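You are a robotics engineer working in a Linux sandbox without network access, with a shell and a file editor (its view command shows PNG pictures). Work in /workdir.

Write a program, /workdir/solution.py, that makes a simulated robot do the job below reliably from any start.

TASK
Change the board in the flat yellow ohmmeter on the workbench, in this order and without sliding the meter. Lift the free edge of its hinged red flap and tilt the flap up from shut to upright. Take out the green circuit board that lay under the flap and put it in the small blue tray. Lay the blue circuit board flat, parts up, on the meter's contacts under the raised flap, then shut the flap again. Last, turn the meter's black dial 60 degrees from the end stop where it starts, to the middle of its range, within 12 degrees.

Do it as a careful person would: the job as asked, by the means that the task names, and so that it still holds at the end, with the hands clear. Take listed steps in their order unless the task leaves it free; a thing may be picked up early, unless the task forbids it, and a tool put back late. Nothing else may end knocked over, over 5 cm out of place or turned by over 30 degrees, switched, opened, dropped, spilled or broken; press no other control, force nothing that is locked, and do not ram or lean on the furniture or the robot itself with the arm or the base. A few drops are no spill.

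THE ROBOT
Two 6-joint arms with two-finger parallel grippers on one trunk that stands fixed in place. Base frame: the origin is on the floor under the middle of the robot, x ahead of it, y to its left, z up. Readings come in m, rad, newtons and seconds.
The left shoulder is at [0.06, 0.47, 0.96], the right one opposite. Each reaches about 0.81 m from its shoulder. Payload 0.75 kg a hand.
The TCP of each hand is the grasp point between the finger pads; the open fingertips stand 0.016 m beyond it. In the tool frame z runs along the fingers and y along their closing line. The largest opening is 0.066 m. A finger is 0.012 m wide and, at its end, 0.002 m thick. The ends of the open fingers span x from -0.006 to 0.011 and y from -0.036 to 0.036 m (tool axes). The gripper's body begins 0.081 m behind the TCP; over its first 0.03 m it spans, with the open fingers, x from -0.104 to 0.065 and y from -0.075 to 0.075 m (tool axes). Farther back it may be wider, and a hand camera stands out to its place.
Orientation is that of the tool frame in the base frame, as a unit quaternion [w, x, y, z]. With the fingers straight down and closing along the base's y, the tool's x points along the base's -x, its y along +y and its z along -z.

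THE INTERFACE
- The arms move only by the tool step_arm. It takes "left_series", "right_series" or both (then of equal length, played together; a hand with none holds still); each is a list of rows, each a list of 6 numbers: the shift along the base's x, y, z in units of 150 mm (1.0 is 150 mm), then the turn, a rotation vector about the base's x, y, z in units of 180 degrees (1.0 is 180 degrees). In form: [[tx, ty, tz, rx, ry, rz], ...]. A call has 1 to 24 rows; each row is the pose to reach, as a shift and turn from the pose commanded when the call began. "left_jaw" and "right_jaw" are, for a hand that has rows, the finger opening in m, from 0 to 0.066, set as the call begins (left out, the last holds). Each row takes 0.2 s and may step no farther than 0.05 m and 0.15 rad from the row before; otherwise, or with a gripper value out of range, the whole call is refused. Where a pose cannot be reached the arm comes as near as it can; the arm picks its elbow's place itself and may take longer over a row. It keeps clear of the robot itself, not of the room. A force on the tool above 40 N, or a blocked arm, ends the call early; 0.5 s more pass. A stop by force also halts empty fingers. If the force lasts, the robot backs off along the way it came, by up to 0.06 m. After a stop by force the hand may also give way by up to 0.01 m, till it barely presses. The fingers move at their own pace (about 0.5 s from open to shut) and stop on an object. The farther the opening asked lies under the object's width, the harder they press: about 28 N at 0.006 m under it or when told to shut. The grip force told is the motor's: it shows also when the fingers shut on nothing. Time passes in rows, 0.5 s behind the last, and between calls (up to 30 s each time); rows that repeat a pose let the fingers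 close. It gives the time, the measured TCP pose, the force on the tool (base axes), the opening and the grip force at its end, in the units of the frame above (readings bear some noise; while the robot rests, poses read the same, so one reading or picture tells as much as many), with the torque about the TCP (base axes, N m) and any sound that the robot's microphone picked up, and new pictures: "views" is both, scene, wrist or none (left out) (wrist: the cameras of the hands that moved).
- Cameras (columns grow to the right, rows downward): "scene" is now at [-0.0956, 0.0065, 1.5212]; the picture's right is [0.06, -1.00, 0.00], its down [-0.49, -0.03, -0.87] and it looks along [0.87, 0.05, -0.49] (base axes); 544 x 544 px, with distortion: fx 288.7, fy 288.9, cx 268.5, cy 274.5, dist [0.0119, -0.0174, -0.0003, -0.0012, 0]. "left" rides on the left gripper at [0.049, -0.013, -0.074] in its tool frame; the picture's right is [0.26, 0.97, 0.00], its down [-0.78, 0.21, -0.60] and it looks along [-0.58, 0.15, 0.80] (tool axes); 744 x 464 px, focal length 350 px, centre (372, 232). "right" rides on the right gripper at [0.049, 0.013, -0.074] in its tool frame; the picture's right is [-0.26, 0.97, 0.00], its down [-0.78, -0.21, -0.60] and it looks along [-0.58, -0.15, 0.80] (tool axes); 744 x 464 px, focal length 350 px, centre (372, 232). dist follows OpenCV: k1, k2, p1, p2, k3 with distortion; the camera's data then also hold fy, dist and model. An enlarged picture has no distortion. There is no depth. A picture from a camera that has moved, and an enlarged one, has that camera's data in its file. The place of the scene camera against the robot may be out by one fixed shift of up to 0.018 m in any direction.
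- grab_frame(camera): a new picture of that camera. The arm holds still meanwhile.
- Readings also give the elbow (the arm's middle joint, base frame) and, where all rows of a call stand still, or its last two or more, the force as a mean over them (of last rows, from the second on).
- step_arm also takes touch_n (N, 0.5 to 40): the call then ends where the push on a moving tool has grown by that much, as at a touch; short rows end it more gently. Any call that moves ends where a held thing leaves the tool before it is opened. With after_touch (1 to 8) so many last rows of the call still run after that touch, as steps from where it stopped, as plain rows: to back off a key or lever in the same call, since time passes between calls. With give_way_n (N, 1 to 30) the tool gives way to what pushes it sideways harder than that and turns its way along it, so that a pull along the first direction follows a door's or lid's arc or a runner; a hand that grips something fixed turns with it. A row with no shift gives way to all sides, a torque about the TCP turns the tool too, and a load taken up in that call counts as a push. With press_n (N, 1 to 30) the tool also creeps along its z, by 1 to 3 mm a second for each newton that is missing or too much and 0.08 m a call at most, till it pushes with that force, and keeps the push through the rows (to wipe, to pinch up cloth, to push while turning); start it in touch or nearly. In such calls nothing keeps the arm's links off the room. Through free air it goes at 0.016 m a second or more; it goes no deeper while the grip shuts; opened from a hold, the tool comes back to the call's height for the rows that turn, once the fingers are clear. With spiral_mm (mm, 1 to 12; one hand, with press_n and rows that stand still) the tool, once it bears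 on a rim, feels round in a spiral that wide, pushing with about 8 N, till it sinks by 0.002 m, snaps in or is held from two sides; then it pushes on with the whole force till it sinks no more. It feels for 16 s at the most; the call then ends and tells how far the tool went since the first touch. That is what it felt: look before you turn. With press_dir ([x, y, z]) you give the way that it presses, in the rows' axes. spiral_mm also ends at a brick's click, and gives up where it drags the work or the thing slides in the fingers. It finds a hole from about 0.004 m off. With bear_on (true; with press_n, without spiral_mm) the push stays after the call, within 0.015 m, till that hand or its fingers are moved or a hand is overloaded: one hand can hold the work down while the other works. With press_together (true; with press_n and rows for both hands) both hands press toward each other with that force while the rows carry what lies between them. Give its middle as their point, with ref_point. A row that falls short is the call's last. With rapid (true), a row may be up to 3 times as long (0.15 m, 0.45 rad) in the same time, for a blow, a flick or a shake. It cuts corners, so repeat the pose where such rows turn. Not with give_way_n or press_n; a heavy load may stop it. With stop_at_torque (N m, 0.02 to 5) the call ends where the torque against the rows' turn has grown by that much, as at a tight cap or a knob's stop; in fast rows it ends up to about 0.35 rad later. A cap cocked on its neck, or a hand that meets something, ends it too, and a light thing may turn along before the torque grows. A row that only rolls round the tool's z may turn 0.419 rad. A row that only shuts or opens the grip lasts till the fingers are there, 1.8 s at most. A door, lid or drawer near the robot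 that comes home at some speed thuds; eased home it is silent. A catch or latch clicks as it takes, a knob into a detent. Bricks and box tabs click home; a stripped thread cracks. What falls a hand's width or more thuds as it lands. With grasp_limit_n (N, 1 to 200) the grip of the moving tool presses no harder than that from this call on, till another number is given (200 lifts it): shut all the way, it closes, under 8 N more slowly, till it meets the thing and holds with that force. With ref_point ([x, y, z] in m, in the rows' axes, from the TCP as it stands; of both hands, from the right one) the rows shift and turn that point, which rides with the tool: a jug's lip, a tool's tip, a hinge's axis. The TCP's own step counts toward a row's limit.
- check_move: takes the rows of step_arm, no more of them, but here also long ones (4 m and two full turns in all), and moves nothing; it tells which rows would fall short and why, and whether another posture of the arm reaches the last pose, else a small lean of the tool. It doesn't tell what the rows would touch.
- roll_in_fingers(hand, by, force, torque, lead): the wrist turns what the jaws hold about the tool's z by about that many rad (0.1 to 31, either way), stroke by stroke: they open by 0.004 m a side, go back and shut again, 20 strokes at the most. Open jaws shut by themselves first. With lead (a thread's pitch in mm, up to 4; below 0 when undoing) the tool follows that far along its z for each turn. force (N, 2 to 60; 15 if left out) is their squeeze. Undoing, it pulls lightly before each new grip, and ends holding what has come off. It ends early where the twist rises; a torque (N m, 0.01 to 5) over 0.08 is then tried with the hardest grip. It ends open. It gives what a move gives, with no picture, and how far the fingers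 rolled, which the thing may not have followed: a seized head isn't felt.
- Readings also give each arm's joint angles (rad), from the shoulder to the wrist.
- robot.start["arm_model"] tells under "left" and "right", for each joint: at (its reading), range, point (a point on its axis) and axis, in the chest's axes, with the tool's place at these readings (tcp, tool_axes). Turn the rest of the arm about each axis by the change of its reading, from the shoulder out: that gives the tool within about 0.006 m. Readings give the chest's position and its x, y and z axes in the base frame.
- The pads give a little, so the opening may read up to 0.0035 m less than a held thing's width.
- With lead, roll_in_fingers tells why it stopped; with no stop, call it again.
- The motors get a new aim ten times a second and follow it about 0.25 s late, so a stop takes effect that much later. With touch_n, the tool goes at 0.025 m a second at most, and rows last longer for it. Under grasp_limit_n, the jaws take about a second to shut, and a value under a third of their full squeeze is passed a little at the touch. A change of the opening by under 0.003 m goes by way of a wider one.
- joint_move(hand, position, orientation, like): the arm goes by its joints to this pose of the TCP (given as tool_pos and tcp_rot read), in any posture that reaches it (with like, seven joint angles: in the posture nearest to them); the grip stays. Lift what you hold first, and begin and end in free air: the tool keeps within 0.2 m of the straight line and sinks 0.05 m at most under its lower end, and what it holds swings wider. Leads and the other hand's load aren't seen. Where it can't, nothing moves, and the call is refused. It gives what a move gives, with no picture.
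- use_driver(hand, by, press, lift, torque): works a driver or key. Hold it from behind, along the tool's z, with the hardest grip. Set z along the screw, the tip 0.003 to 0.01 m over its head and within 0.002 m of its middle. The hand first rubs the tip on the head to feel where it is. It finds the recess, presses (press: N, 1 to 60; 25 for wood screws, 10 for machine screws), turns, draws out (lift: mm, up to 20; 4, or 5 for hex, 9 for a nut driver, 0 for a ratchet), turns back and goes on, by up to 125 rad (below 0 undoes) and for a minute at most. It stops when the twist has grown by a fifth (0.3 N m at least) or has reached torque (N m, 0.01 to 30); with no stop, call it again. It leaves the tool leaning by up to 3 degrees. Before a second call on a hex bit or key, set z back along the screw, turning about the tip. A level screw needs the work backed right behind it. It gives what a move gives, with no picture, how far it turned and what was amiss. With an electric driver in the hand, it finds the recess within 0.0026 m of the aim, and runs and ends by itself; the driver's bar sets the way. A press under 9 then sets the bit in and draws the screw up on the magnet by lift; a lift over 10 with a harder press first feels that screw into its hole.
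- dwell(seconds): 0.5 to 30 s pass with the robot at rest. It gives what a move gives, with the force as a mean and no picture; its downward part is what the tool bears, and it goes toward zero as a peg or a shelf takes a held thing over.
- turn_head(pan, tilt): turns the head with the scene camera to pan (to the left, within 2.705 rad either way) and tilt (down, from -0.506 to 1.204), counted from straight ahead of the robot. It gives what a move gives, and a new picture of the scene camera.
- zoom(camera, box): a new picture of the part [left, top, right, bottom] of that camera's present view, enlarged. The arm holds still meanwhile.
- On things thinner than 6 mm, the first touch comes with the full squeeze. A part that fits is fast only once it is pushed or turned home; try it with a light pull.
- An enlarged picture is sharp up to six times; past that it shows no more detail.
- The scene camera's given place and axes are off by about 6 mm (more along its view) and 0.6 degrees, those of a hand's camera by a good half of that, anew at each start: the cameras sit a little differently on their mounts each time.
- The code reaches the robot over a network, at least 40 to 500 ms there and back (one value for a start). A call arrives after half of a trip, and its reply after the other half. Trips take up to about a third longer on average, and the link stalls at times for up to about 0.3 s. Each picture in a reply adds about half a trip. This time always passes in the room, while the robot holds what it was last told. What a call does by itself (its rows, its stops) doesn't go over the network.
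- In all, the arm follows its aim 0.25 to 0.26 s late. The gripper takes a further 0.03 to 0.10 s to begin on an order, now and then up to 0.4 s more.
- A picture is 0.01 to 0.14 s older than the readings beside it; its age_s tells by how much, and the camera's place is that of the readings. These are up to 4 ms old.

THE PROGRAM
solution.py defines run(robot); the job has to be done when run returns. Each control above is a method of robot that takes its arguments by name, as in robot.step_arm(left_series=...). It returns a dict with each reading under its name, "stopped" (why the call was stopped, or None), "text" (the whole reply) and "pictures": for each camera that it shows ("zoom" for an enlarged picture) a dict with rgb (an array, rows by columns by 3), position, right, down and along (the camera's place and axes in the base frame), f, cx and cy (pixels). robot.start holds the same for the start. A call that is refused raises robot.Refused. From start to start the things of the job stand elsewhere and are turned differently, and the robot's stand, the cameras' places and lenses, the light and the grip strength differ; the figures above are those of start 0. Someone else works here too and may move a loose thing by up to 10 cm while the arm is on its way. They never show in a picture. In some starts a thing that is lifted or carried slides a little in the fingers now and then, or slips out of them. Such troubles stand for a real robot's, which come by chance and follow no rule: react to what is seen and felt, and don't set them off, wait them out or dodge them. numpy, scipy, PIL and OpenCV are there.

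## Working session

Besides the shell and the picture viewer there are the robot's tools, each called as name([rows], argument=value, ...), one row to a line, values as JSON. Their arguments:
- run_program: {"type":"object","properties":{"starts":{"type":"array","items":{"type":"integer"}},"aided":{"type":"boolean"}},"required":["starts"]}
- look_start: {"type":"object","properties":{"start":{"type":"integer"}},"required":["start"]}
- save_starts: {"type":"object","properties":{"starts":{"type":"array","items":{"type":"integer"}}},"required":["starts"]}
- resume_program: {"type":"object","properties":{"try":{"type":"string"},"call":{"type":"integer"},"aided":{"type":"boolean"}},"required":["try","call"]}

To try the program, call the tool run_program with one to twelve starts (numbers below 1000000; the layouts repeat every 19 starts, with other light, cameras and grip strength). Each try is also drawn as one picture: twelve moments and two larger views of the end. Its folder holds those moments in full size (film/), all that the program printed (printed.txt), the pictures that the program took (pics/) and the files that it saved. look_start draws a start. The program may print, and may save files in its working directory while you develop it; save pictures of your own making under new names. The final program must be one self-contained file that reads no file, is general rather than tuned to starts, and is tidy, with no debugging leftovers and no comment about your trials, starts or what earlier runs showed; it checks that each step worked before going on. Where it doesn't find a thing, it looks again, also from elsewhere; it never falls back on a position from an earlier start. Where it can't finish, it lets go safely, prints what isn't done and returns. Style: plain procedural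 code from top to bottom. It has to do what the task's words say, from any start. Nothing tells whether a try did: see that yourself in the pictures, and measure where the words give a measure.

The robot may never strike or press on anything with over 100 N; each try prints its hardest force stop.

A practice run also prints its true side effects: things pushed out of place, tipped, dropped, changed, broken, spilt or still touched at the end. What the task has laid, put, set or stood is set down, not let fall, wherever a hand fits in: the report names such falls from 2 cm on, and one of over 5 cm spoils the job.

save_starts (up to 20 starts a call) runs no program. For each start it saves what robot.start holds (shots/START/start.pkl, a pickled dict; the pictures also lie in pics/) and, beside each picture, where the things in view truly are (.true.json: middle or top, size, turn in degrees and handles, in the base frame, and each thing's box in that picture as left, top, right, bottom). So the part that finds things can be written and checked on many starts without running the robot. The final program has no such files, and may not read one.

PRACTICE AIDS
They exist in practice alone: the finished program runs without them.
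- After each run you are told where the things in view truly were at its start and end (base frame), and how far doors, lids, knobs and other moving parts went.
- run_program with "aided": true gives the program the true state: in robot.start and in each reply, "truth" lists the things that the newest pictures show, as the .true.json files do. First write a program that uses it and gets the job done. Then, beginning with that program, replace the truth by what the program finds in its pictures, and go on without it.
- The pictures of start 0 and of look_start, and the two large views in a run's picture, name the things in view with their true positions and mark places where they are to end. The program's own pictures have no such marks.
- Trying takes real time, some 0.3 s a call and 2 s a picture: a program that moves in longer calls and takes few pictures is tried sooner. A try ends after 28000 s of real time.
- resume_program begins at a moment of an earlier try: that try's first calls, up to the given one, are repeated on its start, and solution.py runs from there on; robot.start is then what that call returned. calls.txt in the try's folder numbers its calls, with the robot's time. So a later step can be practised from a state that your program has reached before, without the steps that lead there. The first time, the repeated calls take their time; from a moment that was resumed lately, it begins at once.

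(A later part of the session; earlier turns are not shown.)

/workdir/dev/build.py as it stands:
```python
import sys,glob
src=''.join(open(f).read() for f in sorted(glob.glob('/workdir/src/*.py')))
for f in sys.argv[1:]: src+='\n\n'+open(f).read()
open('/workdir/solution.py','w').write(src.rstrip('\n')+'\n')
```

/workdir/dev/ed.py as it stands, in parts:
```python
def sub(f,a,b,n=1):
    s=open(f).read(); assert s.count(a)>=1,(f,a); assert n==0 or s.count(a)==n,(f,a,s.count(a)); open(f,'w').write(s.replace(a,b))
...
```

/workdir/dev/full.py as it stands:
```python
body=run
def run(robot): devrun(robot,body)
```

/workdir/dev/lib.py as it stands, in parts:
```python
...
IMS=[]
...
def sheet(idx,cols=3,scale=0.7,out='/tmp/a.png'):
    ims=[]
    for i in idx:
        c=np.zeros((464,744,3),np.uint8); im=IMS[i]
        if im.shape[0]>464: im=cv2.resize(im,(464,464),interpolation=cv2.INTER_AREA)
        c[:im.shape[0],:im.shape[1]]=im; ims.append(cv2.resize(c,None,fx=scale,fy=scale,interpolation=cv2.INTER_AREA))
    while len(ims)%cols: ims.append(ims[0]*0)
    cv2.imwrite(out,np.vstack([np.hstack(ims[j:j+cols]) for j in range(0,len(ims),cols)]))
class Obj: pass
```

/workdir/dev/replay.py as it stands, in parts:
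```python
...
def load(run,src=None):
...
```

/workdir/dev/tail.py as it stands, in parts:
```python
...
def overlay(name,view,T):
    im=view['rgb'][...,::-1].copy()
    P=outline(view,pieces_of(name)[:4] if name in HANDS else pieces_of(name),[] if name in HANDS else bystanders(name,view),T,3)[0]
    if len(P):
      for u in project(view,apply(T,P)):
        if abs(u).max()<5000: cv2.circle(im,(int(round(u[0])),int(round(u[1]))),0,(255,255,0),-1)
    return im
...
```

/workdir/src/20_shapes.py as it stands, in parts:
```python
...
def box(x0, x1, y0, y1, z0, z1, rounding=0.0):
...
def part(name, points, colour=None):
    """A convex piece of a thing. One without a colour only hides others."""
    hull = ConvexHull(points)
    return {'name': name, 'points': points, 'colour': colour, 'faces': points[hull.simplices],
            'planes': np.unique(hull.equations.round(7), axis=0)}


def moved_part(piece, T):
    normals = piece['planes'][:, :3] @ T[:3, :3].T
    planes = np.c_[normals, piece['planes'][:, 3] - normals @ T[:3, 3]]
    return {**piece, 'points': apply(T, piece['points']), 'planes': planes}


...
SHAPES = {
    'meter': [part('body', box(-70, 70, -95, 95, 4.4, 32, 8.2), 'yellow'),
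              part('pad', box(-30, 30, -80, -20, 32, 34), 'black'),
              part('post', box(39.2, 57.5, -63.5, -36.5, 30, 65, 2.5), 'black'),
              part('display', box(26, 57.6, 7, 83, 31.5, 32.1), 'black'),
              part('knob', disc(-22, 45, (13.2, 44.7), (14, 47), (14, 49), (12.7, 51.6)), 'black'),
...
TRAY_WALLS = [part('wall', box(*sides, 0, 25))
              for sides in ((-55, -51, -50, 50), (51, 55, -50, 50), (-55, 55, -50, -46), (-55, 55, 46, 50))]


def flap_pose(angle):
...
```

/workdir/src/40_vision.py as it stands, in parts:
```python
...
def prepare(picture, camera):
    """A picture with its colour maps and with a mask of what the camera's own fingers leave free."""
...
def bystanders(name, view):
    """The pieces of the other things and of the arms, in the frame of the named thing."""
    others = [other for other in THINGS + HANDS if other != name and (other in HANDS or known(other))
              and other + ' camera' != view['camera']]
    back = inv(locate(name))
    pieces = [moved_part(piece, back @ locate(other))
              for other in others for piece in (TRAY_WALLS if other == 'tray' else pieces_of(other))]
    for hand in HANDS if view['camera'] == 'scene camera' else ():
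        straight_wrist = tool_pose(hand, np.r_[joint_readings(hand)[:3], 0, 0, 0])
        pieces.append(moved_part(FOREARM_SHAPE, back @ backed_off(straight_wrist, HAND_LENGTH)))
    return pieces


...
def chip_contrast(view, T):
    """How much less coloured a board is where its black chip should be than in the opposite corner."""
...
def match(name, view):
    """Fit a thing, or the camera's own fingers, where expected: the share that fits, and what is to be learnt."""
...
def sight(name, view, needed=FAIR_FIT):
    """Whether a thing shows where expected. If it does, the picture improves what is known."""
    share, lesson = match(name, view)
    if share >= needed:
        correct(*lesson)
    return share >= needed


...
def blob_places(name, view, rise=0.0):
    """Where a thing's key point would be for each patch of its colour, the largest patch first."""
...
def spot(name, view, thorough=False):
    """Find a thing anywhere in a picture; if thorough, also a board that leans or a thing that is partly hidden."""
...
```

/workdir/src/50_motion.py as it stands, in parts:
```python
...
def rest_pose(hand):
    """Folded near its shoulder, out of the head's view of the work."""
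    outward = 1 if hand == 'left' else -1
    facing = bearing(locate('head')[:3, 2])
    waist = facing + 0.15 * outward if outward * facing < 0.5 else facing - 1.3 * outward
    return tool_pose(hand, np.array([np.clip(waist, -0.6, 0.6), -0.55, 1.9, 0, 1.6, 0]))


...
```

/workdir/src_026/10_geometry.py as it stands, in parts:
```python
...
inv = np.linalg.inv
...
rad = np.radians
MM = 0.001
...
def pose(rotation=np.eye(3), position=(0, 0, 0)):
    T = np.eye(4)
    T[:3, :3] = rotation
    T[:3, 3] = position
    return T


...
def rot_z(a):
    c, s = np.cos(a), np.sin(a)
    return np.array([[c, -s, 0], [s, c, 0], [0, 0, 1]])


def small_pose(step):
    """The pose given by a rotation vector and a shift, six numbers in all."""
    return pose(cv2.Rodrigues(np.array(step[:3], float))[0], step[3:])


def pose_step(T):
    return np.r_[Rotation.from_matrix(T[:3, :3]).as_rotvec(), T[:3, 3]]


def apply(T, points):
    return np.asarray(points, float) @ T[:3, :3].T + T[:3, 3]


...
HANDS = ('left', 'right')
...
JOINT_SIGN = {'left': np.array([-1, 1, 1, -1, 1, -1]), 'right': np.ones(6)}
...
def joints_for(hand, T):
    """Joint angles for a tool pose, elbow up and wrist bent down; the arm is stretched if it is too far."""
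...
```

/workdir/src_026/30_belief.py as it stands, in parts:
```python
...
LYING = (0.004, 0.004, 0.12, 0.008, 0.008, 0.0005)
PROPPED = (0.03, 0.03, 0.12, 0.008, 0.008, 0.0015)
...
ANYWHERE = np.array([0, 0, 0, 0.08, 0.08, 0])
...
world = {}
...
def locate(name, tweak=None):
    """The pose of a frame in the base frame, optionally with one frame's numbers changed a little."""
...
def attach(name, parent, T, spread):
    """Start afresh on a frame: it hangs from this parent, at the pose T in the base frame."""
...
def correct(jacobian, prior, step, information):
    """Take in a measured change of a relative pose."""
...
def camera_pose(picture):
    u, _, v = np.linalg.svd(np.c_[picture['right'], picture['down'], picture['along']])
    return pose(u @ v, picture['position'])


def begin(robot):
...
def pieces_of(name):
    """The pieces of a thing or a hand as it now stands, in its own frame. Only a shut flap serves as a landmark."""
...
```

View /tmp/z.png

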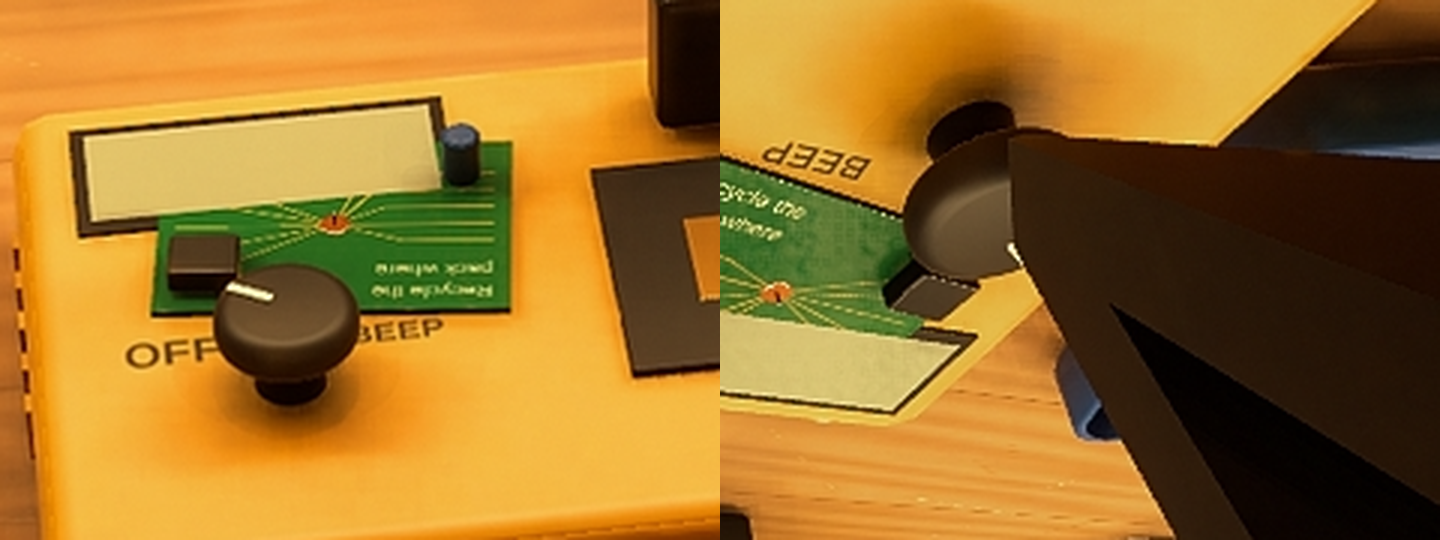

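```bash
cd /workdir && cat > dev/t263.py <<'E'
exec(open('/workdir/dev/lib.py').read())
import json
from PIL import Image
def pic(run,n):
    f=glob.glob('/workdir/runs/%s/pics/%03d_*.png'%(run,n))[0]
    d=json.load(open(f[:-4]+'.json')); d={k:(np.array(v) if isinstance(v,list) else v) for k,v in d.items()}
    d['rgb']=np.array(Image.open(f).convert('RGB')); return d
def setup(run,z0,zs):
    r=Obj(); r.start=pickle.load(open('/workdir/shots/16/start.pkl','rb')); begin(r)
    p=pic(run,z0); world['pose']['head']=camera_pose(p)
    for h in HANDS:
        world['reply'][h+'_joint angles']=np.insert(joints_for(h,rest_pose(h))*JOINT_SIGN[h],2,0)
    return p
if __name__=='__main__':
    run='035_start263'
    p=setup(run,47,[]); world['flap']=rad(91); world['flap shut']=False
    v=prepare(p,'scene')
    attach('meter','bench',pose(rot_z(0),(0.608,-0.093,0.803)),np.array(LYING)+ANYWHERE/4)
    print(sight('meter',v),sight('meter',v))
    import copy
    keep=copy.deepcopy({k:world[k] for k in ('parent','pose','covariance','joint error')})
    for n in (47,43,48,94,64):
        world.update(copy.deepcopy(keep))
        v=prepare(pic(run,n),'scene'); t=time.time()
        ok=spot('green',v); print(n,ok,round(time.time()-t,1), pose_step(inv(locate('meter'))@locate('green'))*[57.3,57.3,57.3,1e3,1e3,1e3] if ok else '')
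    sheet(range(len(IMS))[-6:],3,0.9)
E
grep -n "trace(" src/*.py; python3 dev/t263.py
```

```text
src/30_belief.py:74:    return np.sqrt(np.trace(jacobian @ world['covariance'] @ jacobian.T))
src/40_vision.py:256:    trace('sight', name, view, T @ small_pose(step), share, surprise, step)
src/40_vision.py:387:def trace(*a):
src/50_motion.py:137:            trace('stop', hand, reply)
src/50_motion.py:159:    trace('move', hand, q)
src/60_looking.py:33:    trace('doubt', hand, names, doubt(hand, names[0]) * 1000)
src/60_looking.py:142:    trace('flap', view, share, angle, edge_points)
src/60_looking.py:155:    trace('dial', view, light, pointer)
src/80_boards.py:295:    trace('state', name, hand)
src/90_run.py:73:        trace('done', number)
  meter  scene camera  share 0.69 surprise 1.0 [-10.5  -0.1   3.9   8.3  -3.3   5.8]
  meter  scene camera  share 0.69 surprise 0.3 [-1.5  0.3 -0.4  0.  -0.1 -0. ]
True True
47 False 0.9 
43 False 0.9 
48 False 0.9 
94 False 0.9 
64 False 0.8 
```

```bash
cd /workdir && cat >> dev/t263.py <<'E'
    print('fits near the truth')
    for top in (None,34,34.6,35,36):
        SHAPES['meter']=[p for p in SHAPES['meter'] if p['name']!='screen']+([part('screen',box(28.5,55,9.5,80.5,32,top))] if top else [])
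        world.update(copy.deepcopy(keep))
        v=prepare(pic(run,47),'scene')
        print(top,'places',[apply(inv(locate('meter')),p)*1000 for p in blob_places('green',v)])
        for z in (32,34):
            world.update(copy.deepcopy(keep))
            attach('green','bench',locate('meter')@pose(rot_z(rad(-95)),np.array([22,30,z])*MM),np.array(PROPPED))
            s,l=match('green',v); correct(*l)
            print(z,pose_step(inv(locate('meter'))@locate('green'))*[57.3,57.3,57.3,1e3,1e3,1e3], chip_contrast(v,inv(locate('scene camera'))@locate('green')))
        world.update(copy.deepcopy(keep))
        print('spot',spot('green',v))
    ims=[overlay('green',v,inv(locate('scene camera'))@locate('green'),3)[570:1110,60:780],overlay('meter',v,inv(locate('scene camera'))@locate('meter'),3)[570:1110,60:780]]
    cv2.imwrite('/tmp/a.png',np.hstack(ims))
E
python3 dev/t263.py 2>&1 | tail -42
```

```text
48 False 0.6 
94 False 0.7 
64 False 0.6 
fits near the truth
None places [array([20.2, 31.3, 33. ])]
  green  scene camera  share 0.48 surprise 1.7 [ 37.   32.6 -45.4  -2.2   0.6   0. ]
32 [  3.1  -0.3 -97.6  22.8  32.1  32. ] 0.5075339
  green  scene camera  share 0.51 surprise 0.5 [ -0.6  -0.9 -39.1  -2.2  -3.3  -0.5]
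34 [ -0.1  -0.  -97.2  18.9  32.5  33.6] 0.48110712
spot False
34 places [array([20.2, 31.3, 33. ])]
  green  scene camera  share 0.62 surprise 0.4 [  1.1  -2.8 -41.3  -2.3  -1.6   0.1]
32 [ -0.1  -0.2 -97.4  20.6  32.4  32.1] 0.48302794
  green  scene camera  share 0.51 surprise 0.5 [ -0.6  -0.9 -39.1  -2.2  -3.3  -0.5]
34 [ -0.1  -0.  -97.2  18.9  32.5  33.6] 0.48110712
spot False
34.6 places [array([20.2, 31.3, 33. ])]
  green  scene camera  share 0.67 surprise 0.4 [  0.9  -3.1 -41.6  -2.3  -1.6   0.1]
32 [ -0.1  -0.2 -97.4  20.6  32.4  32.1] 0.48302794
  green  scene camera  share 0.51 surprise 0.5 [ -0.6  -0.9 -39.1  -2.2  -3.3  -0.5]
34 [ -0.1  -0.  -97.2  18.9  32.5  33.6] 0.48110712
spot False
35 places [array([20.2, 31.3, 33. ])]
  green  scene camera  share 0.67 surprise 0.4 [  0.9  -3.1 -41.6  -2.3  -1.6   0.1]
32 [ -0.1  -0.2 -97.4  20.6  32.4  32.1] 0.48302794
  green  scene camera  share 0.51 surprise 0.5 [ -0.6  -0.9 -39.1  -2.2  -3.3  -0.5]
34 [ -0.1  -0.  -97.2  18.9  32.5  33.6] 0.48110712
spot False
36 places [array([20.2, 31.3, 33. ])]
  green  scene camera  share 0.67 surprise 0.4 [  0.9  -3.1 -41.6  -2.3  -1.6   0.1]
32 [ -0.1  -0.2 -97.4  20.6  32.4  32.1] 0.48302794
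  green  scene camera  share 0.66 surprise 0.5 [ -0.6  -1.3 -39.4  -2.2  -3.2  -0.5]
34 [ -0.1  -0.  -97.3  18.9  32.5  33.6] 0.48114073
spot False
Traceback (most recent call last):
  File "/workdir/dev/t263.py", line 40, in <module>
    ims=[overlay('green',v,inv(locate('scene camera'))@locate('green'),3)[570:1110,60:780],overlay('meter',v,inv(locate('scene camera'))@locate('meter'),3)[570:1110,60:780]]
                                                       ~~~~~~^^^^^^^^^
  File "/workdir/src/30_belief.py", line 33, in locate
    T = locate(world['parent'][name], tweak) @ world['pose'][name]
               ~~~~~~~~~~~~~~~^^^^^^
KeyError: 'green'
```

```bash
cd /workdir && cat > dev/t263b.py <<'E'
src=open('/workdir/dev/t263.py').read()
exec(src[:src.index("    for n in (47")])
ff=fine_fit
def fine_fit(view,free,pieces,others,T,prior,step):
    r=ff(view,free,pieces,others,T,prior,step)
    print('    fine %.2f'%r[0],pose_step(inv(locate('meter'))@locate(view['camera'])@T)*[57.3,57.3,57.3,1e3,1e3,1e3],step*[57.3,57.3,57.3,1e3,1e3,1e3],pose_step(inv(locate('meter'))@locate(view['camera'])@T@small_pose(r[1]))*[57.3,57.3,57.3,1e3,1e3,1e3])
    return r
SHAPES['meter']+=[part('screen',box(28.5,55,9.5,80.5,32,36.5))]
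v=prepare(pic(run,47),'scene')
print(spot('green',v))
attach('green','bench',locate('meter')@pose(rot_z(rad(-97.3)),np.array([20.6,32.4,32])*MM),np.array(PROPPED))
ims=[overlay('green',v,inv(locate('scene camera'))@locate('green'),3)[570:1110,60:780],overlay('meter',v,inv(locate('scene camera'))@locate('meter'),3)[570:1110,60:780]]
ims.append(cv2.cvtColor(cv2.resize((v['maps']['green']*255).astype(np.uint8),None,fx=3,fy=3)[570:1110,60:780],cv2.COLOR_GRAY2BGR))
cv2.imwrite('/tmp/a.png',cv2.resize(np.hstack(ims),None,fx=.75,fy=.75,interpolation=cv2.INTER_AREA))
E
python3 dev/t263b.py
```

```text
  meter  scene camera  share 0.69 surprise 1.0 [-10.5  -0.1   3.9   8.3  -3.3   5.8]
  meter  scene camera  share 0.69 surprise 0.3 [-1.5  0.3 -0.4  0.  -0.1 -0. ]
True True
    fine 0.61 [   0.1    0.1 -100.2   20.2   31.3   31. ] [ 0.1 -0.2  4.  -2.6  2.7  0.1] [ -0.   -0.4 -97.6  21.5  32.3  31.4]
    fine 0.50 [ 0.1 -0.1 79.8 20.2 31.3 31. ] [-0.1  0.2  4.   2.6 -2.7  0.1] [ 0.1  0.3 82.5 21.7 32.4 31. ]
    fine 0.53 [  0.1   0.1 -80.2  20.2  31.3  31. ] [ -0.    0.4 -12.4  -1.1   1.2   0. ] [  0.4  -0.  -97.6  21.8  32.2  31.3]
    fine 0.45 [ 0.1 -0.1 99.8 20.2 31.3 31. ] [  0.1  -0.4 -12.4   0.8  -1.5   0.1] [ 0.  -0.  82.8 21.4 32.3 31.3]
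    fine 0.61 [  0.1   0.1 -97.6  21.5  32.3  31. ] [0. 0. 0. 0. 0. 0.] [ -0.1  -0.4 -97.6  21.4  32.3  31.4]
    fine 0.62 [  0.1   0.1 -97.6  21.5  32.3  31. ] [ 0.2 -0.4  0.  -0.  -0.   0.4] [ -0.   -0.5 -97.6  21.4  32.3  31.4]
  green  scene camera  share 0.61 surprise 0.3 [ 4.  -7.6  0.5 -0.  -0.   0.4]
True
```

View /tmp/a.png

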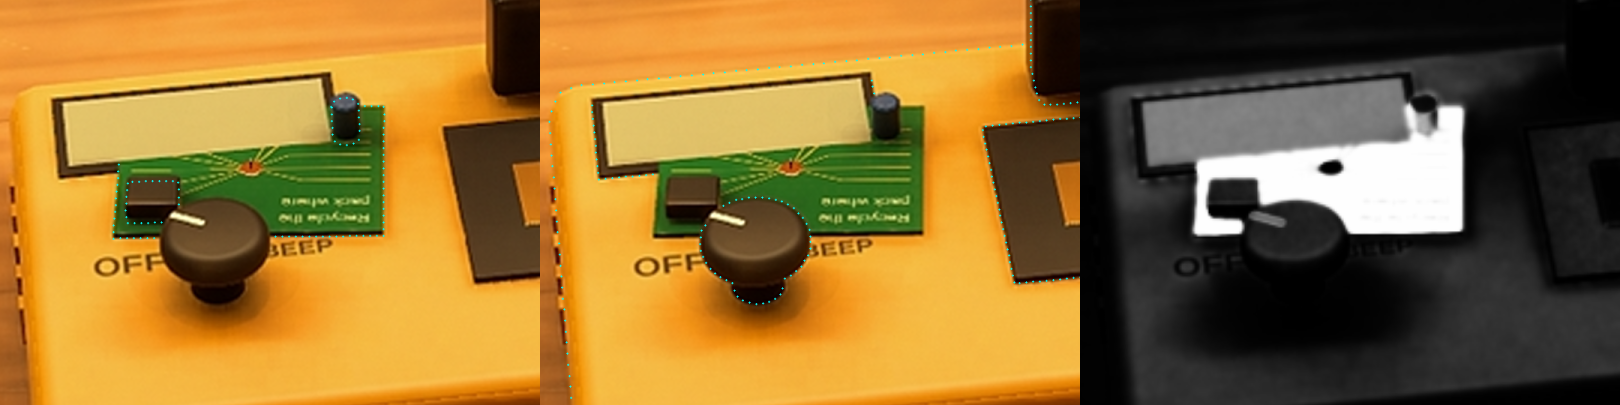

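```bash
cd /workdir && grep -n -B3 -A5 joint_move runs/035_start268/calls.txt | tail -14 | tr '\n' ';'; echo; ls runs/035_start268/pics | grep png | tr '\n' ' '; grep -n "TRAY_WALLS" src/*.py; cat dev/ed.py
```

```text
5-5 6.8 s zoom;6-6 11.3 s turn_head;7-7 11.8 s zoom;8-8 12.4 s grab_frame;--;91-91 248.0 s step_arm;92-92 253.7 s step_arm;93-93 257.5 s step_arm;94:94 258.5 s joint_move;95-95 260.3 s step_arm;96-96 262.5 s step_arm;97-97 262.8 s zoom;98-98 268.6 s step_arm;99-99 268.9 s zoom;
000_left.png 000_right.png 000_scene.png 001_scene.png 004_scene.png 005_zoom.png 006_scene.png 007_zoom.png 008_scene.png 009_zoom.png 010_zoom.png 011_scene.png 012_zoom.png 015_left.png 019_right.png 021_zoom.png 024_right.png 026_right.png 036_zoom.png 040_right.png 043_right.png 048_right.png 051_right.png 054_right.png 055_left.png 057_left.png 064_left.png 067_left.png 068_left.png 074_left.png 078_right.png 079_zoom.png 080_zoom.png 081_zoom.png 083_right.png 086_right.png 093_right.png 095_right.png 096_right.png 102_right.png 103_zoom.png 106_zoom.png 108_right.png 110_right.png 120_zoom.png 122_zoom.png 125_left.png 127_left.png 139_zoom.png 140_zoom.png 142_zoom.png 143_zoom.png 144_zoom.png 145_zoom.png src/20_shapes.py:72:TRAY_WALLS = [part('wall', box(*sides, 0, 25))
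src/40_vision.py:73:              for other in others for piece in (TRAY_WALLS if other == 'tray' else pieces_of(other))]
src/50_motion.py:31:        groups = [(T, TRAY_WALLS if name == 'tray' else SHAPES[name])]
def sub(f,a,b,n=1):
    s=open(f).read(); assert s.count(a)>=1,(f,a); assert n==0 or s.count(a)==n,(f,a,s.count(a)); open(f,'w').write(s.replace(a,b))
def redef(f,name,new):
    s=open(f).read(); i=s.index('\ndef %s('%name)+1; j=s.find('\n\n\n',i)
    if j<0: j=len(s.rstrip('\n'))
    open(f,'w').write(s[:i]+new.strip('\n')+s[j:])
G='src/10_geometry.py'; S='src/20_shapes.py'; B='src/30_belief.py'; V='src/40_vision.py'; M='src/50_motion.py'; K='src/60_looking.py'; F='src/70_flap.py'; D='src/80_boards.py'; X='src/85_dial.py'; R='src/90_run.py'
```

View /workdir/runs/035_start268/film.png

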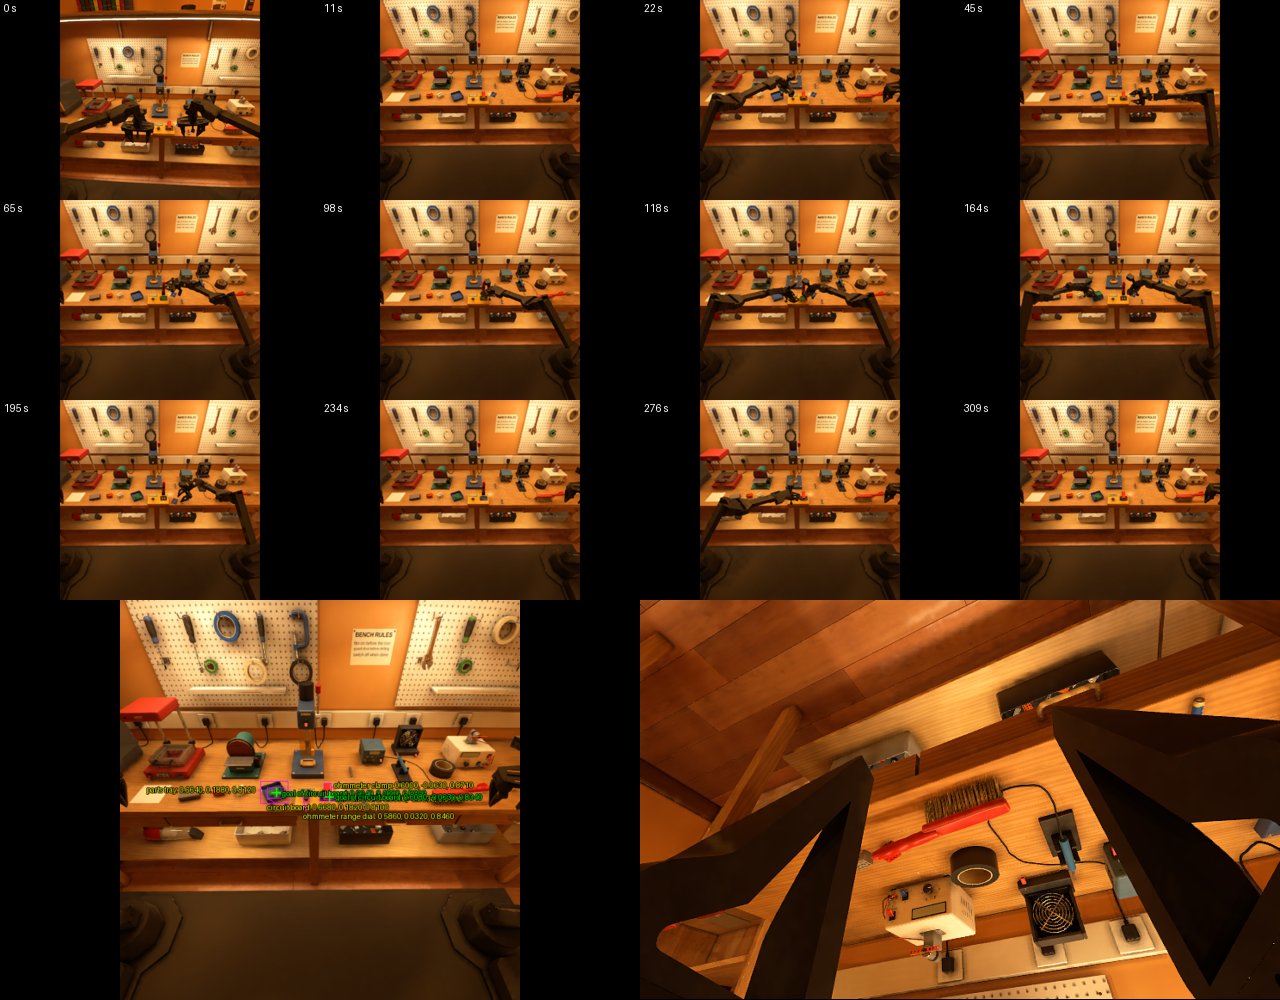

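```bash
cd /workdir && cp -r src src_034 && python3 - <<'E'
exec(open('dev/ed.py').read())
sub(S,"""              for sides in ((-55, -51, -50, 50), (51, 55, -50, 50), (-55, 55, -50, -46), (-55, 55, 46, 50))]
""","""              for sides in ((-55, -51, -50, 50), (51, 55, -50, 50), (-55, 55, -50, -46), (-55, 55, 46, 50))]
SCREEN = part('screen', box(28.5, 55, 9.5, 80.5, 32, 37))
""")
sub(V,"""    pieces = [moved_part(piece, back @ locate(other))
              for other in others for piece in (TRAY_WALLS if other == 'tray' else pieces_of(other))]
""","""    pieces = [moved_part(piece, back @ locate(other)) for other in others
              for piece in (TRAY_WALLS if other == 'tray' else pieces_of(other) + [SCREEN] * (other == 'meter'))]
""")
E
sed -i 's/(0.608,-0.093,0.803)/(0.608,-0.093,0.8)/' dev/t263.py
cat > dev/t263c.py <<'E'
src=open('/workdir/dev/t263.py').read()
exec(src[:src.index("    sheet(range")])
E
python3 dev/t263c.py | grep -v share; python3 dev/build.py dev/tail.py dev/full.py; cat dev/lg.sh
```

```text
True True
47 True 1.2 [ -0.    0.  -97.3  19.   32.5  33.6]
43 True 1.2 [ -0.    0.  -97.3  18.9  32.5  33.6]
48 True 1.1 [ -0.1   0.1 -97.3  18.9  32.5  33.6]
94 True 1.2 [ -0.2  -0.1 -97.4  18.5  32.3  33.7]
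64 False 0.9 
#!/bin/bash
# usage: lg.sh rundir [from [to]]
sed -e 's/ dq .* F / F /' -e 's/\[array.*//' -e 's/ camera */ /' -e 's/  */ /g' /workdir/runs/$1/log.txt | awk -v a=${2:-0} -v b=${3:-9999} '{n=substr($1,2)+0} n>=a&&n<=b' | cut -c1-${W:-170}
```

run_program(starts=[263,268])

```text
start 263: the program ran to its end; ended at 413 s after 144 calls; force stops 0; side effects: none; picture: runs/036_start263/film.png
truly, at the start (base frame, m): ohmmeter clamp middle [0.6, -0.143, 0.871], turned to -0.0 degrees (shut 0.0, open 100.0); circuit board middle [0.608, -0.143, 0.84], turned 90.0 degrees; parts tray middle [0.615, 0.086, 0.812], turned 20.0 degrees; circuit board middle [0.68, -0.289, 0.806], turned 170.0 degrees; ohmmeter range dial middle [0.586, -0.048, 0.846], turned to -0.0 degrees (shut 0.0, open 120.0); ohmmeter middle [0.608, -0.093, 0.833], turned -90.0 degrees; battery middle [0.59, -0.313, 0.807], turned 180.0 degrees
truly, at the end (base frame, m): ohmmeter clamp middle [0.599, -0.143, 0.871], turned to -0.0 degrees (shut 0.0, open 100.0); circuit board middle [0.615, 0.08, 0.81], turned 110.0 degrees; parts tray middle [0.615, 0.086, 0.812], turned 20.0 degrees; circuit board middle [0.605, -0.143, 0.84], turned -88.0 degrees; ohmmeter range dial middle [0.584, -0.048, 0.846], turned to 61.2 degrees (shut 0.0, open 120.0)
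truly, parts that move: ohmmeter clamp turns from 0 (shut) to 100 (open) degrees: -0 at the start, -0 to 90.9 on the way, -0 at the end; ohmmeter range dial turns from 0 (shut) to 120 (open) degrees: -0 at the start, -0 to 61.2 on the way, 61.2 at the end; pillar drill chuck guard turns from 0 (shut) to 120 (open) degrees: 0 at the start, 0 to 0 on the way, 0 at the end; pillar drill switch turns from 0 (shut) to 50 (open) degrees: -0 at the start, -0 to -0 on the way, -0 at the end; pillar drill chuck turns from 0 (shut) to 360 (open) degrees: 0 at the start, 0 to 0 on the way, 0 at the end; pillar drill quill slides from 0 (shut) to 60 (open) mm: -0 at the start, -0 to -0 on the way, -0 at the end; disc sander switch turns from 0 (shut) to 50 (open) degrees: -0 at the start, -0 to -0 on the way, -0 at the end; pillar drill feed lever turns from 0 (shut) to 90 (open) degrees: -0 at the start, -0 to -0 on the way, -0 at the end
The board is changed and the dial is set.
calls 144 cpu 181

start 268: the program ran to its end; ended at 277 s after 107 calls; force stops 0; side effects: none; picture: runs/036_start268/film.png
truly, at the start (base frame, m): ohmmeter clamp middle [0.6, -0.063, 0.871], turned to -0.0 degrees (shut 0.0, open 100.0); circuit board middle [0.608, -0.063, 0.84], turned 90.0 degrees; parts tray middle [0.664, 0.188, 0.812], turned -152.0 degrees; circuit board middle [0.696, -0.166, 0.806], turned -24.0 degrees; ohmmeter contacts top [0.608, -0.063, 0.834], turned -90.0 degrees; ohmmeter range dial middle [0.586, 0.032, 0.846], turned to -0.0 degrees (shut 0.0, open 120.0); battery middle [0.59, -0.233, 0.807], turned -180.0 degrees; ohmmeter middle [0.608, -0.013, 0.833], turned -90.0 degrees
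truly, at the end (base frame, m): ohmmeter clamp middle [0.6, -0.063, 0.871], turned to -0.0 degrees (shut 0.0, open 100.0); circuit board middle [0.667, 0.183, 0.81], turned 118.0 degrees; parts tray middle [0.664, 0.188, 0.812], turned -152.0 degrees; circuit board middle [0.604, -0.062, 0.84], turned -91.0 degrees; ohmmeter contacts top [0.608, -0.063, 0.834], turned -91.0 degrees; ohmmeter range dial middle [0.587, 0.032, 0.846], turned to 59.4 degrees (shut 0.0, open 120.0)
truly, parts that move: ohmmeter clamp turns from 0 (shut) to 100 (open) degrees: -0 at the start, -0 to 90.2 on the way, -0 at the end; ohmmeter range dial turns from 0 (shut) to 120 (open) degrees: -0 at the start, -0 to 59.4 on the way, 59.4 at the end; pillar drill chuck guard turns from 0 (shut) to 120 (open) degrees: 0 at the start, 0 to 0 on the way, 0 at the end; pillar drill chuck turns from 0 (shut) to 360 (open) degrees: 0 at the start, 0 to 0 on the way, 0 at the end; pillar drill quill slides from 0 (shut) to 60 (open) mm: -0 at the start, -0 to -0 on the way, -0 at the end; pillar drill feed lever turns from 0 (shut) to 90 (open) degrees: -0 at the start, -0 to -0 on the way, -0 at the end; disc sander switch turns from 0 (shut) to 50 (open) degrees: -0 at the start, -0 to -0 on the way, -0 at the end; workshop bench third drawer slides from 0 (shut) to 330 (open) mm: 0 at the start, 0 to 0 on the way, 0 at the end
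The board is changed and the dial is set.
calls 107 cpu 56
```

```bash
cd /workdir && W=150 dev/lg.sh 036_start268 76 86; echo; W=130 dev/lg.sh 036_start263 26 62 | grep -v "right right\|left left\|doubt"
```

```text
[76] sight meter right share 0.73 surprise 0.6 [-1.1 1.5 0.9 -0.4 0. 0.1]
[76] sight blue right share 0.83 surprise 1.1 [-2.1 -0.6 -7.6 0.9 4.4 -0.1]
[76] doubt right ('meter', 'blue') 0.6675871556041575
[76] meter@bench [610 -16 799] y0 t0 tray@bench [665 185 799] y26 t0 green@tray [669 178 803] y-61 t0 blue@meter [606 -65 833] y89 t0
[76] SNAP step3
[77] sight meter scene share 0.62 surprise 0.4 [-1. 1. -0.8 0.2 -0. 0. ]
[77] flap share 0.56 angle 91.0 edge 5.4
[79] move right at [ 633.9 -128.6 961.1] miss [ 0.2 -0.4 0.7] F [-17.0, -5.9, 2.4] open 0.0653
[80] sight right right share 0.71 surprise 1.7 [ 0.8 -0.2 0.4 0.2 0.1 -0.5]
[80] sight meter right share 0.75 surprise 0.7 [ 7.6 -4.1 -3.9 1.2 1.4 2.2]
[80] doubt right ('meter',) 1.526747796740139
[81] move right at [ 641.8 -110.3 951.9] miss [ 0.3 0.9 -1.4] F [-18.1, -7.1, 1.7] open 0.0394
[82] sight meter right share 0.73 surprise 0.3 [ 0.5 -0.6 0.7 -0.1 0.2 0.1]
[82] doubt right ('meter',) 1.2064306138106764
[83] move right at [648.4 -98.5 949. ] miss [ 0.9 -0.1 0.9] F [-15.6, -7.2, 1.6] open 0.0394
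[84] move right at [656.1 -77.4 938.9] miss [-1.2 -0.2 -0.6] F [-20.1, -9.4, 3.0] open 0.0394
[86] move right at [588.8 -77.5 867. ] miss [ 1.2 -0.2 3.2] F [-13.7, -6.7, 6.7] open 0.0235

[26] move right at [ 656.5 -154. 937.9] miss [ 1.2 -0.1 -1.7] F [25.3, 6.0, -6.0] open 0.0399
[27] move right at [ 635. -204.9 957.6] miss [-1. 2. -2.8] F [21.5, 4.6, -5.4] open 0.0399
[28] sight meter scene share 0.78 surprise 0.3 [-0. 1.1 -0.4 -0.2 0.1 0.1]
[28] flap share 0.87 angle 91.5 edge 14.1
[28] meter@bench [605 -92 799] y0 t0 tray@bench [609 86 799] y19 t0 green@meter [ 605 -142 833] y-90 t0 blue@bench [ 678 -288 798]
[28] SNAP step1
[28] state green meter
[30] move right at [ 588.4 -177. 896.2] miss [1.1 0.9 1.9] F [-14.1, -9.7, -0.6] open 0.0664
[31] sight meter right share 0.73 surprise 1.1 [ 3. -6.4 -8.5 1.2 0.5 -0.2]
[31] sight green right share 0.77 surprise 0.6 [-3.7 0.2 5. 0.6 0.3 0. ]
[32] move right at [ 605.1 -171.8 863.9] miss [-2. -0. -1.7] F [-15.9, -8.1, 2.8] open 0.0213
[33] sight meter right share 0.69 surprise 1.8 [ 3.7 -4.3 3.3 -0.5 -0.5 0.8]
[33] sight green right share 0.79 surprise 0.8 [-0.2 -3.6 -2.5 -0.3 1.4 0. ]
[34] move right at [ 617.5 -169.4 853.6] miss [ 0.7 -1. 0.1] F [-16.0, -9.9, 2.6] open 0.0213
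[36] move right at [ 618.6 -168.7 864.9] miss [ 0.2 0.1 -0.8] F [1.1, 1.1, -9.2] open 0.0065
[36] state green right
[37] sight meter right share 0.00 surprise 0.0 [0. 0. 0. 0. 0. 0.]
[37] sight green right share 0.68 surprise 0.6 [-22.8 -2.3 1.5 0.5 0.8 -0.3]
[38] move right at [608.5 4.8 873.4] miss [-0.7 -2.1 -4.6] F [1.1, -0.7, 4.0] open 0.0065
[39] sight meter right share 0.92 surprise 1.3 [-6.9 -1.3 1.1 -1. -0.4 0.7]
[39] sight green right share 0.67 surprise 0.9 [19.3 0.1 -2. 0.1 -1.1 -0.1]
[40] move left at [559.9 89.1 895.1] miss [0.8 0.1 0.3] F [-16.0, 9.2, 5.1] open 0.0658
[41] sight meter right share 0.83 surprise 1.0 [-1. -1.1 -1.9 0.1 -0.1 0.4]
[41] sight green right share 0.72 surprise 0.3 [-2.4 -4.3 -2.3 0. -0.3 0.2]
[42] sight meter left share 0.63 surprise 1.1 [ 1.6 8.1 21.2 4.4 5.3 -0.8]
[42] sight green left share 0.76 surprise 1.1 [ 5.6 2. -0. -0.2 -0.5 -0.1]
[43] move left at [571.4 65.5 873.2] miss [-0.2 0.6 -0.1] F [-14.7, 11.5, 5.7] open 0.0658
[44] sight meter left share 0.50 surprise 1.2 [ 2.5 1. -0.8 -0.2 0.5 -1.5]
[44] sight green left share 0.70 surprise 1.7 [ 8.8 3.3 -0.5 -0.8 0.2 -0.3]
[45] move left at [580.2 48.1 854.4] miss [-0.3 1.1 -2. ] F [-16.1, 10.3, 6.0] open 0.0658
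[48] move right at [572. -17.3 915.8] miss [2.7 1.1 6.1] F [19.5, 18.7, -4.0] open 0.0224
[48] state green left
[49] sight meter left share 0.40 surprise 1.3 [ 2.8 -3.7 -5.1 0.5 0.3 0.1]
[49] sight green left share 0.64 surprise 0.6 [ -2.1 0.9 -19.9 -0.9 0.6 0.4]
[50] move right at [ 276.8 -530.1 1119. ] miss [0.5 0.9 2.5] F [10.9, -1.8, 7.8] open 0.0663
[51] move left at [598.6 99.8 849.7] miss [-2.2 -1.7 -2.5] F [-3.3, 0.5, 4.3] open 0.0488
[52] sight meter left share 0.34 surprise 1.3 [ 2.4 -2.1 -2.6 1. -0.8 0.3]
[52] sight green left share 0.58 surprise 0.7 [-3.8 -4.2 12.9 -0.9 0.5 0.4]
[53] sight meter left share 0.22 surprise 1.8 [-10.1 -1.5 -0.3 0.7 -2.3 4.5]
[53] sight tray left share 0.75 surprise 1.2 [ 4.1 -6.3 1.8 1.5 1.2 -1.8]
[54] move left at [600.3 101.4 833.2] miss [-1.1 -0.2 -0.8] F [-10.5, 4.6, 3.7] open 0.0488
[55] move left at [601.5 101.1 827.2] miss [ 0.1 -0.6 0.3] F [-20.6, 9.4, 5.2] open 0.0488
[57] move left at [590.7 130.9 860.5] miss [-0.2 -1.7 -2. ] F [22.7, -10.6, -8.7] open 0.0556
[58] sight meter left share 0.46 surprise 1.5 [-4.2 3.1 0.2 0. -1.7 2.8]
[58] sight tray left share 0.79 surprise 1.4 [ 0.2 11.3 -3.7 1.1 -2.1 0.3]
[58] sight green left share 0.63 surprise 1.8 [-1.3 1.6 -0. 0.1 -2.2 1.4]
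[58] meter@bench [604 -92 800] y0 t0 tray@bench [610 86 799] y19 t0 green@tray [610 79 804] y-70 t0 blue@bench [ 676 -288 799] y-1
[58] SNAP step2
[58] state blue bench
[59] move left at [ 285.2 477.9 1118.6] miss [0.5 2.2 2. ] F [11.6, -0.6, 8.0] open 0.0661
[60] move right at [ 668. -265.9 856.6] miss [-0.6 1.3 -1.7] F [-12.8, -7.5, 4.2] open 0.0663
[61] sight meter right share 0.00 surprise 0.0 [0. 0. 0. 0. 0. 0.]
[61] sight blue right share 0.76 surprise 1.8 [-7.2 17.7 0.1 0.9 0.4 -2. ]
[62] move right at [ 693.3 -275. 833.2] miss [ 0.6 -0.2 0.8] F [-24.5, -10.9, 2.8] open 0.0219
```

```bash
cd /workdir && W=140 dev/lg.sh 036_start263 63 112 | grep -v "right right\|left left\|doubt\|sight meter"; awk '{t=$2; if (t-p>12) print $1, p, t, $4; p=t}' runs/036_start263/calls.txt
```

```text
[63] sight blue right share 0.70 surprise 0.6 [-1.6 -2.1 -7.9 -0.1 -0.2 -0.4]
[64] move right at [ 702.3 -278.7 820.8] miss [ 0.6 -0.3 -0.3] F [-23.9, -10.5, 3.8] open 0.0219
[66] move right at [ 703.8 -278.3 831.7] miss [ 0.5 0.5 -1.6] F [13.4, 6.8, -7.8] open 0.0062
[66] state blue right
[67] sight blue right share 0.69 surprise 1.1 [-12.4 -9.5 14.4 0.7 -2.2 0.6]
[69] move right at [ 585.7 -119.6 872.6] miss [-2.9 -0.1 -3.1] F [-22.6, -7.7, 0.9] open 0.0062
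[70] sight blue right share 0.59 surprise 2.3 [ 15.5 -20. -80.2 -2. 1.7 -0.7]
[70] sight blue right share 0.70 surprise 2.7 [ 12. -138.6 54.9 0.8 -1. -2.6]
[70] state blue right
[71] sight blue right share 0.63 surprise 0.9 [-13. -2.6 -24.2 0.9 0.4 -0.6]
[72] move right at [ 582.8 -118.9 875.1] miss [-0.6 -1.4 0.2] F [-21.5, -8.3, 0.8] open 0.0062
[73] sight blue right share 0.69 surprise 0.8 [ -5.2 -14. 17.1 -0.9 -0.3 -0.4]
[76] move right at [ 582.3 -116.7 857.5] miss [-1.5 -0.4 -4.3] F [2.1, 0.6, 6.1] open 0.0062
[77] move right at [ 583.3 -115.5 855.1] miss [-0.5 0.8 0.4] F [-1.6, -1.2, 5.3] open 0.0062
[79] move right at [ 576.8 -146.2 893.7] miss [ 0.1 -2.2 -1.5] F [21.8, 9.5, -5.0] open 0.0226
[80] sight blue right share 0.86 surprise 1.0 [ 4.4 -4.7 -2.4 1.6 1.8 -0.6]
[80] state blue meter
[82] move right at [ 555.7 -107.6 898.8] miss [-0. 0.4 1.1] F [-15.9, -15.6, 1.0] open 0.066
[83] sight blue right share 0.92 surprise 1.8 [12.2 6.5 -6.3 -0.2 -0.9 -0.1]
[84] move right at [ 577.7 -111. 868.7] miss [1.9 0.2 0.5] F [-17.5, -14.1, 2.0] open 0.0218
[85] sight blue right share 0.93 surprise 1.0 [ 2.2 4.8 -2.8 0. -0.2 -0.2]
[86] move right at [ 583.8 -112.9 854.9] miss [-0.3 -0.1 -0.6] F [-18.6, -16.5, 0.9] open 0.0218
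[88] move right at [ 582.7 -113. 863.3] miss [-1.8 -0.3 -4.1] F [3.4, 2.9, -8.2] open 0.0067
[88] state blue right
[89] sight blue right share 0.85 surprise 0.6 [-4.7 8.8 -7. -0.1 -1.2 0.4]
[90] move right at [ 588.2 -116.4 876.1] miss [-0.3 0.1 0.2] F [20.7, 18.4, -3.2] open 0.0067
[91] sight blue right share 0.86 surprise 0.2 [ 2. 3.2 -4.3 -0.1 -0.2 -0.1]
[93] move right at [ 587.6 -115.3 862.7] miss [-0.6 1.2 -0.2] F [-3.2, -1.1, 3.8] open 0.0067
[94] move right at [ 588. -117.3 854.5] miss [-0.2 -0.8 -1.3] F [-2.8, -0.7, 5.5] open 0.0067
[96] move right at [ 563.7 -119.4 900.4] miss [ 0.3 -1.1 2.2] F [18.7, 15.2, -3.0] open 0.0213
[97] sight blue right share 0.86 surprise 1.8 [15.5 8.3 10.7 -0.6 1. -0.6]
[97] meter@bench [604 -91 800] y0 t0 tray@bench [610 86 800] y19 t0 green@tray [610 80 804] y-70 t0 blue@meter [ 603 -142 834] y90 t0
[97] SNAP step3
[98] flap share 0.00 angle 104.0 edge 0.0
[99] move right at [ 274.7 -531.5 1118. ] miss [-1.6 -0.5 1.5] F [10.5, -0.3, 6.5] open 0.0658
[100] flap share 0.87 angle 91.0 edge 14.7
[101] move right at [ 631.5 -206.5 962.6] miss [-0.5 0. 1.1] F [-16.8, -4.2, 2.3] open 0.0658
[103] move right at [ 638.8 -189.3 953.3] miss [ 0.3 -0.5 -1.3] F [-18.8, -5.1, 2.8] open 0.0402
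[105] move right at [ 642.8 -175. 948.9] miss [-0.4 0.7 -0.4] F [-20.0, -5.3, 2.2] open 0.0402
[106] move right at [ 651.6 -153.9 939.9] miss [ 0.4 -0.3 -0.9] F [-21.7, -6.9, 2.3] open 0.0402
[108] move right at [ 583.7 -152.8 867.9] miss [2.1 0.9 3. ] F [-12.8, -4.3, 6.1] open 0.0241
[109] move right at [ 579. -154.7 865.8] miss [-2.1 -0.9 -6.2] F [14.5, 3.5, -10.4] open 0.0282
[110] move right at [ 560.9 -206.6 889.3] miss [-1.1 0.2 -3.3] F [16.0, 5.9, -9.0] open 0.0282
[111] flap share 0.80 angle 0.5 edge 10.2
[111] meter@bench [604 -91 800] y0 t0 tray@bench [610 86 800] y19 t0 green@tray [610 80 804] y-70 t0 blue@meter [ 603 -142 833] y90 t0
[111] SNAP step4
[112] move right at [ 274.8 -531.1 1119. ] miss [-1.5 -0.2 2.5] F [8.5, -3.6, 5.0] open 0.066
29 62.3 85.8 step_arm
53 145.7 176.7 step_arm
71 220.1 251.0 step_arm
```

```bash
cd /workdir && python3 dev/final.py && cp solution.py dev/final_037.py && diff dev/final_034.py solution.py; grep -n "trace\|open(\|import " solution.py
```

```text
unused top-level: [] dups: []
glide undefined {'free', 'stride', 'opening'}
1773 lines; longest 120 ; odd blanks 0
195a196
> SCREEN = part('screen', box(28.5, 55, 9.5, 80.5, 32, 37))
444,445c445,446
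<     pieces = [moved_part(piece, back @ locate(other))
<               for other in others for piece in (TRAY_WALLS if other == 'tray' else pieces_of(other))]
---
>     pieces = [moved_part(piece, back @ locate(other)) for other in others
>               for piece in (TRAY_WALLS if other == 'tray' else pieces_of(other) + [SCREEN] * (other == 'meter'))]
7:import functools
8:import itertools
10:import cv2
11:import numpy as np
12:from scipy.spatial import ConvexHull
13:from scipy.spatial.transform import Rotation
311:    return np.sqrt(np.trace(jacobian @ world['covariance'] @ jacobian.T))
```

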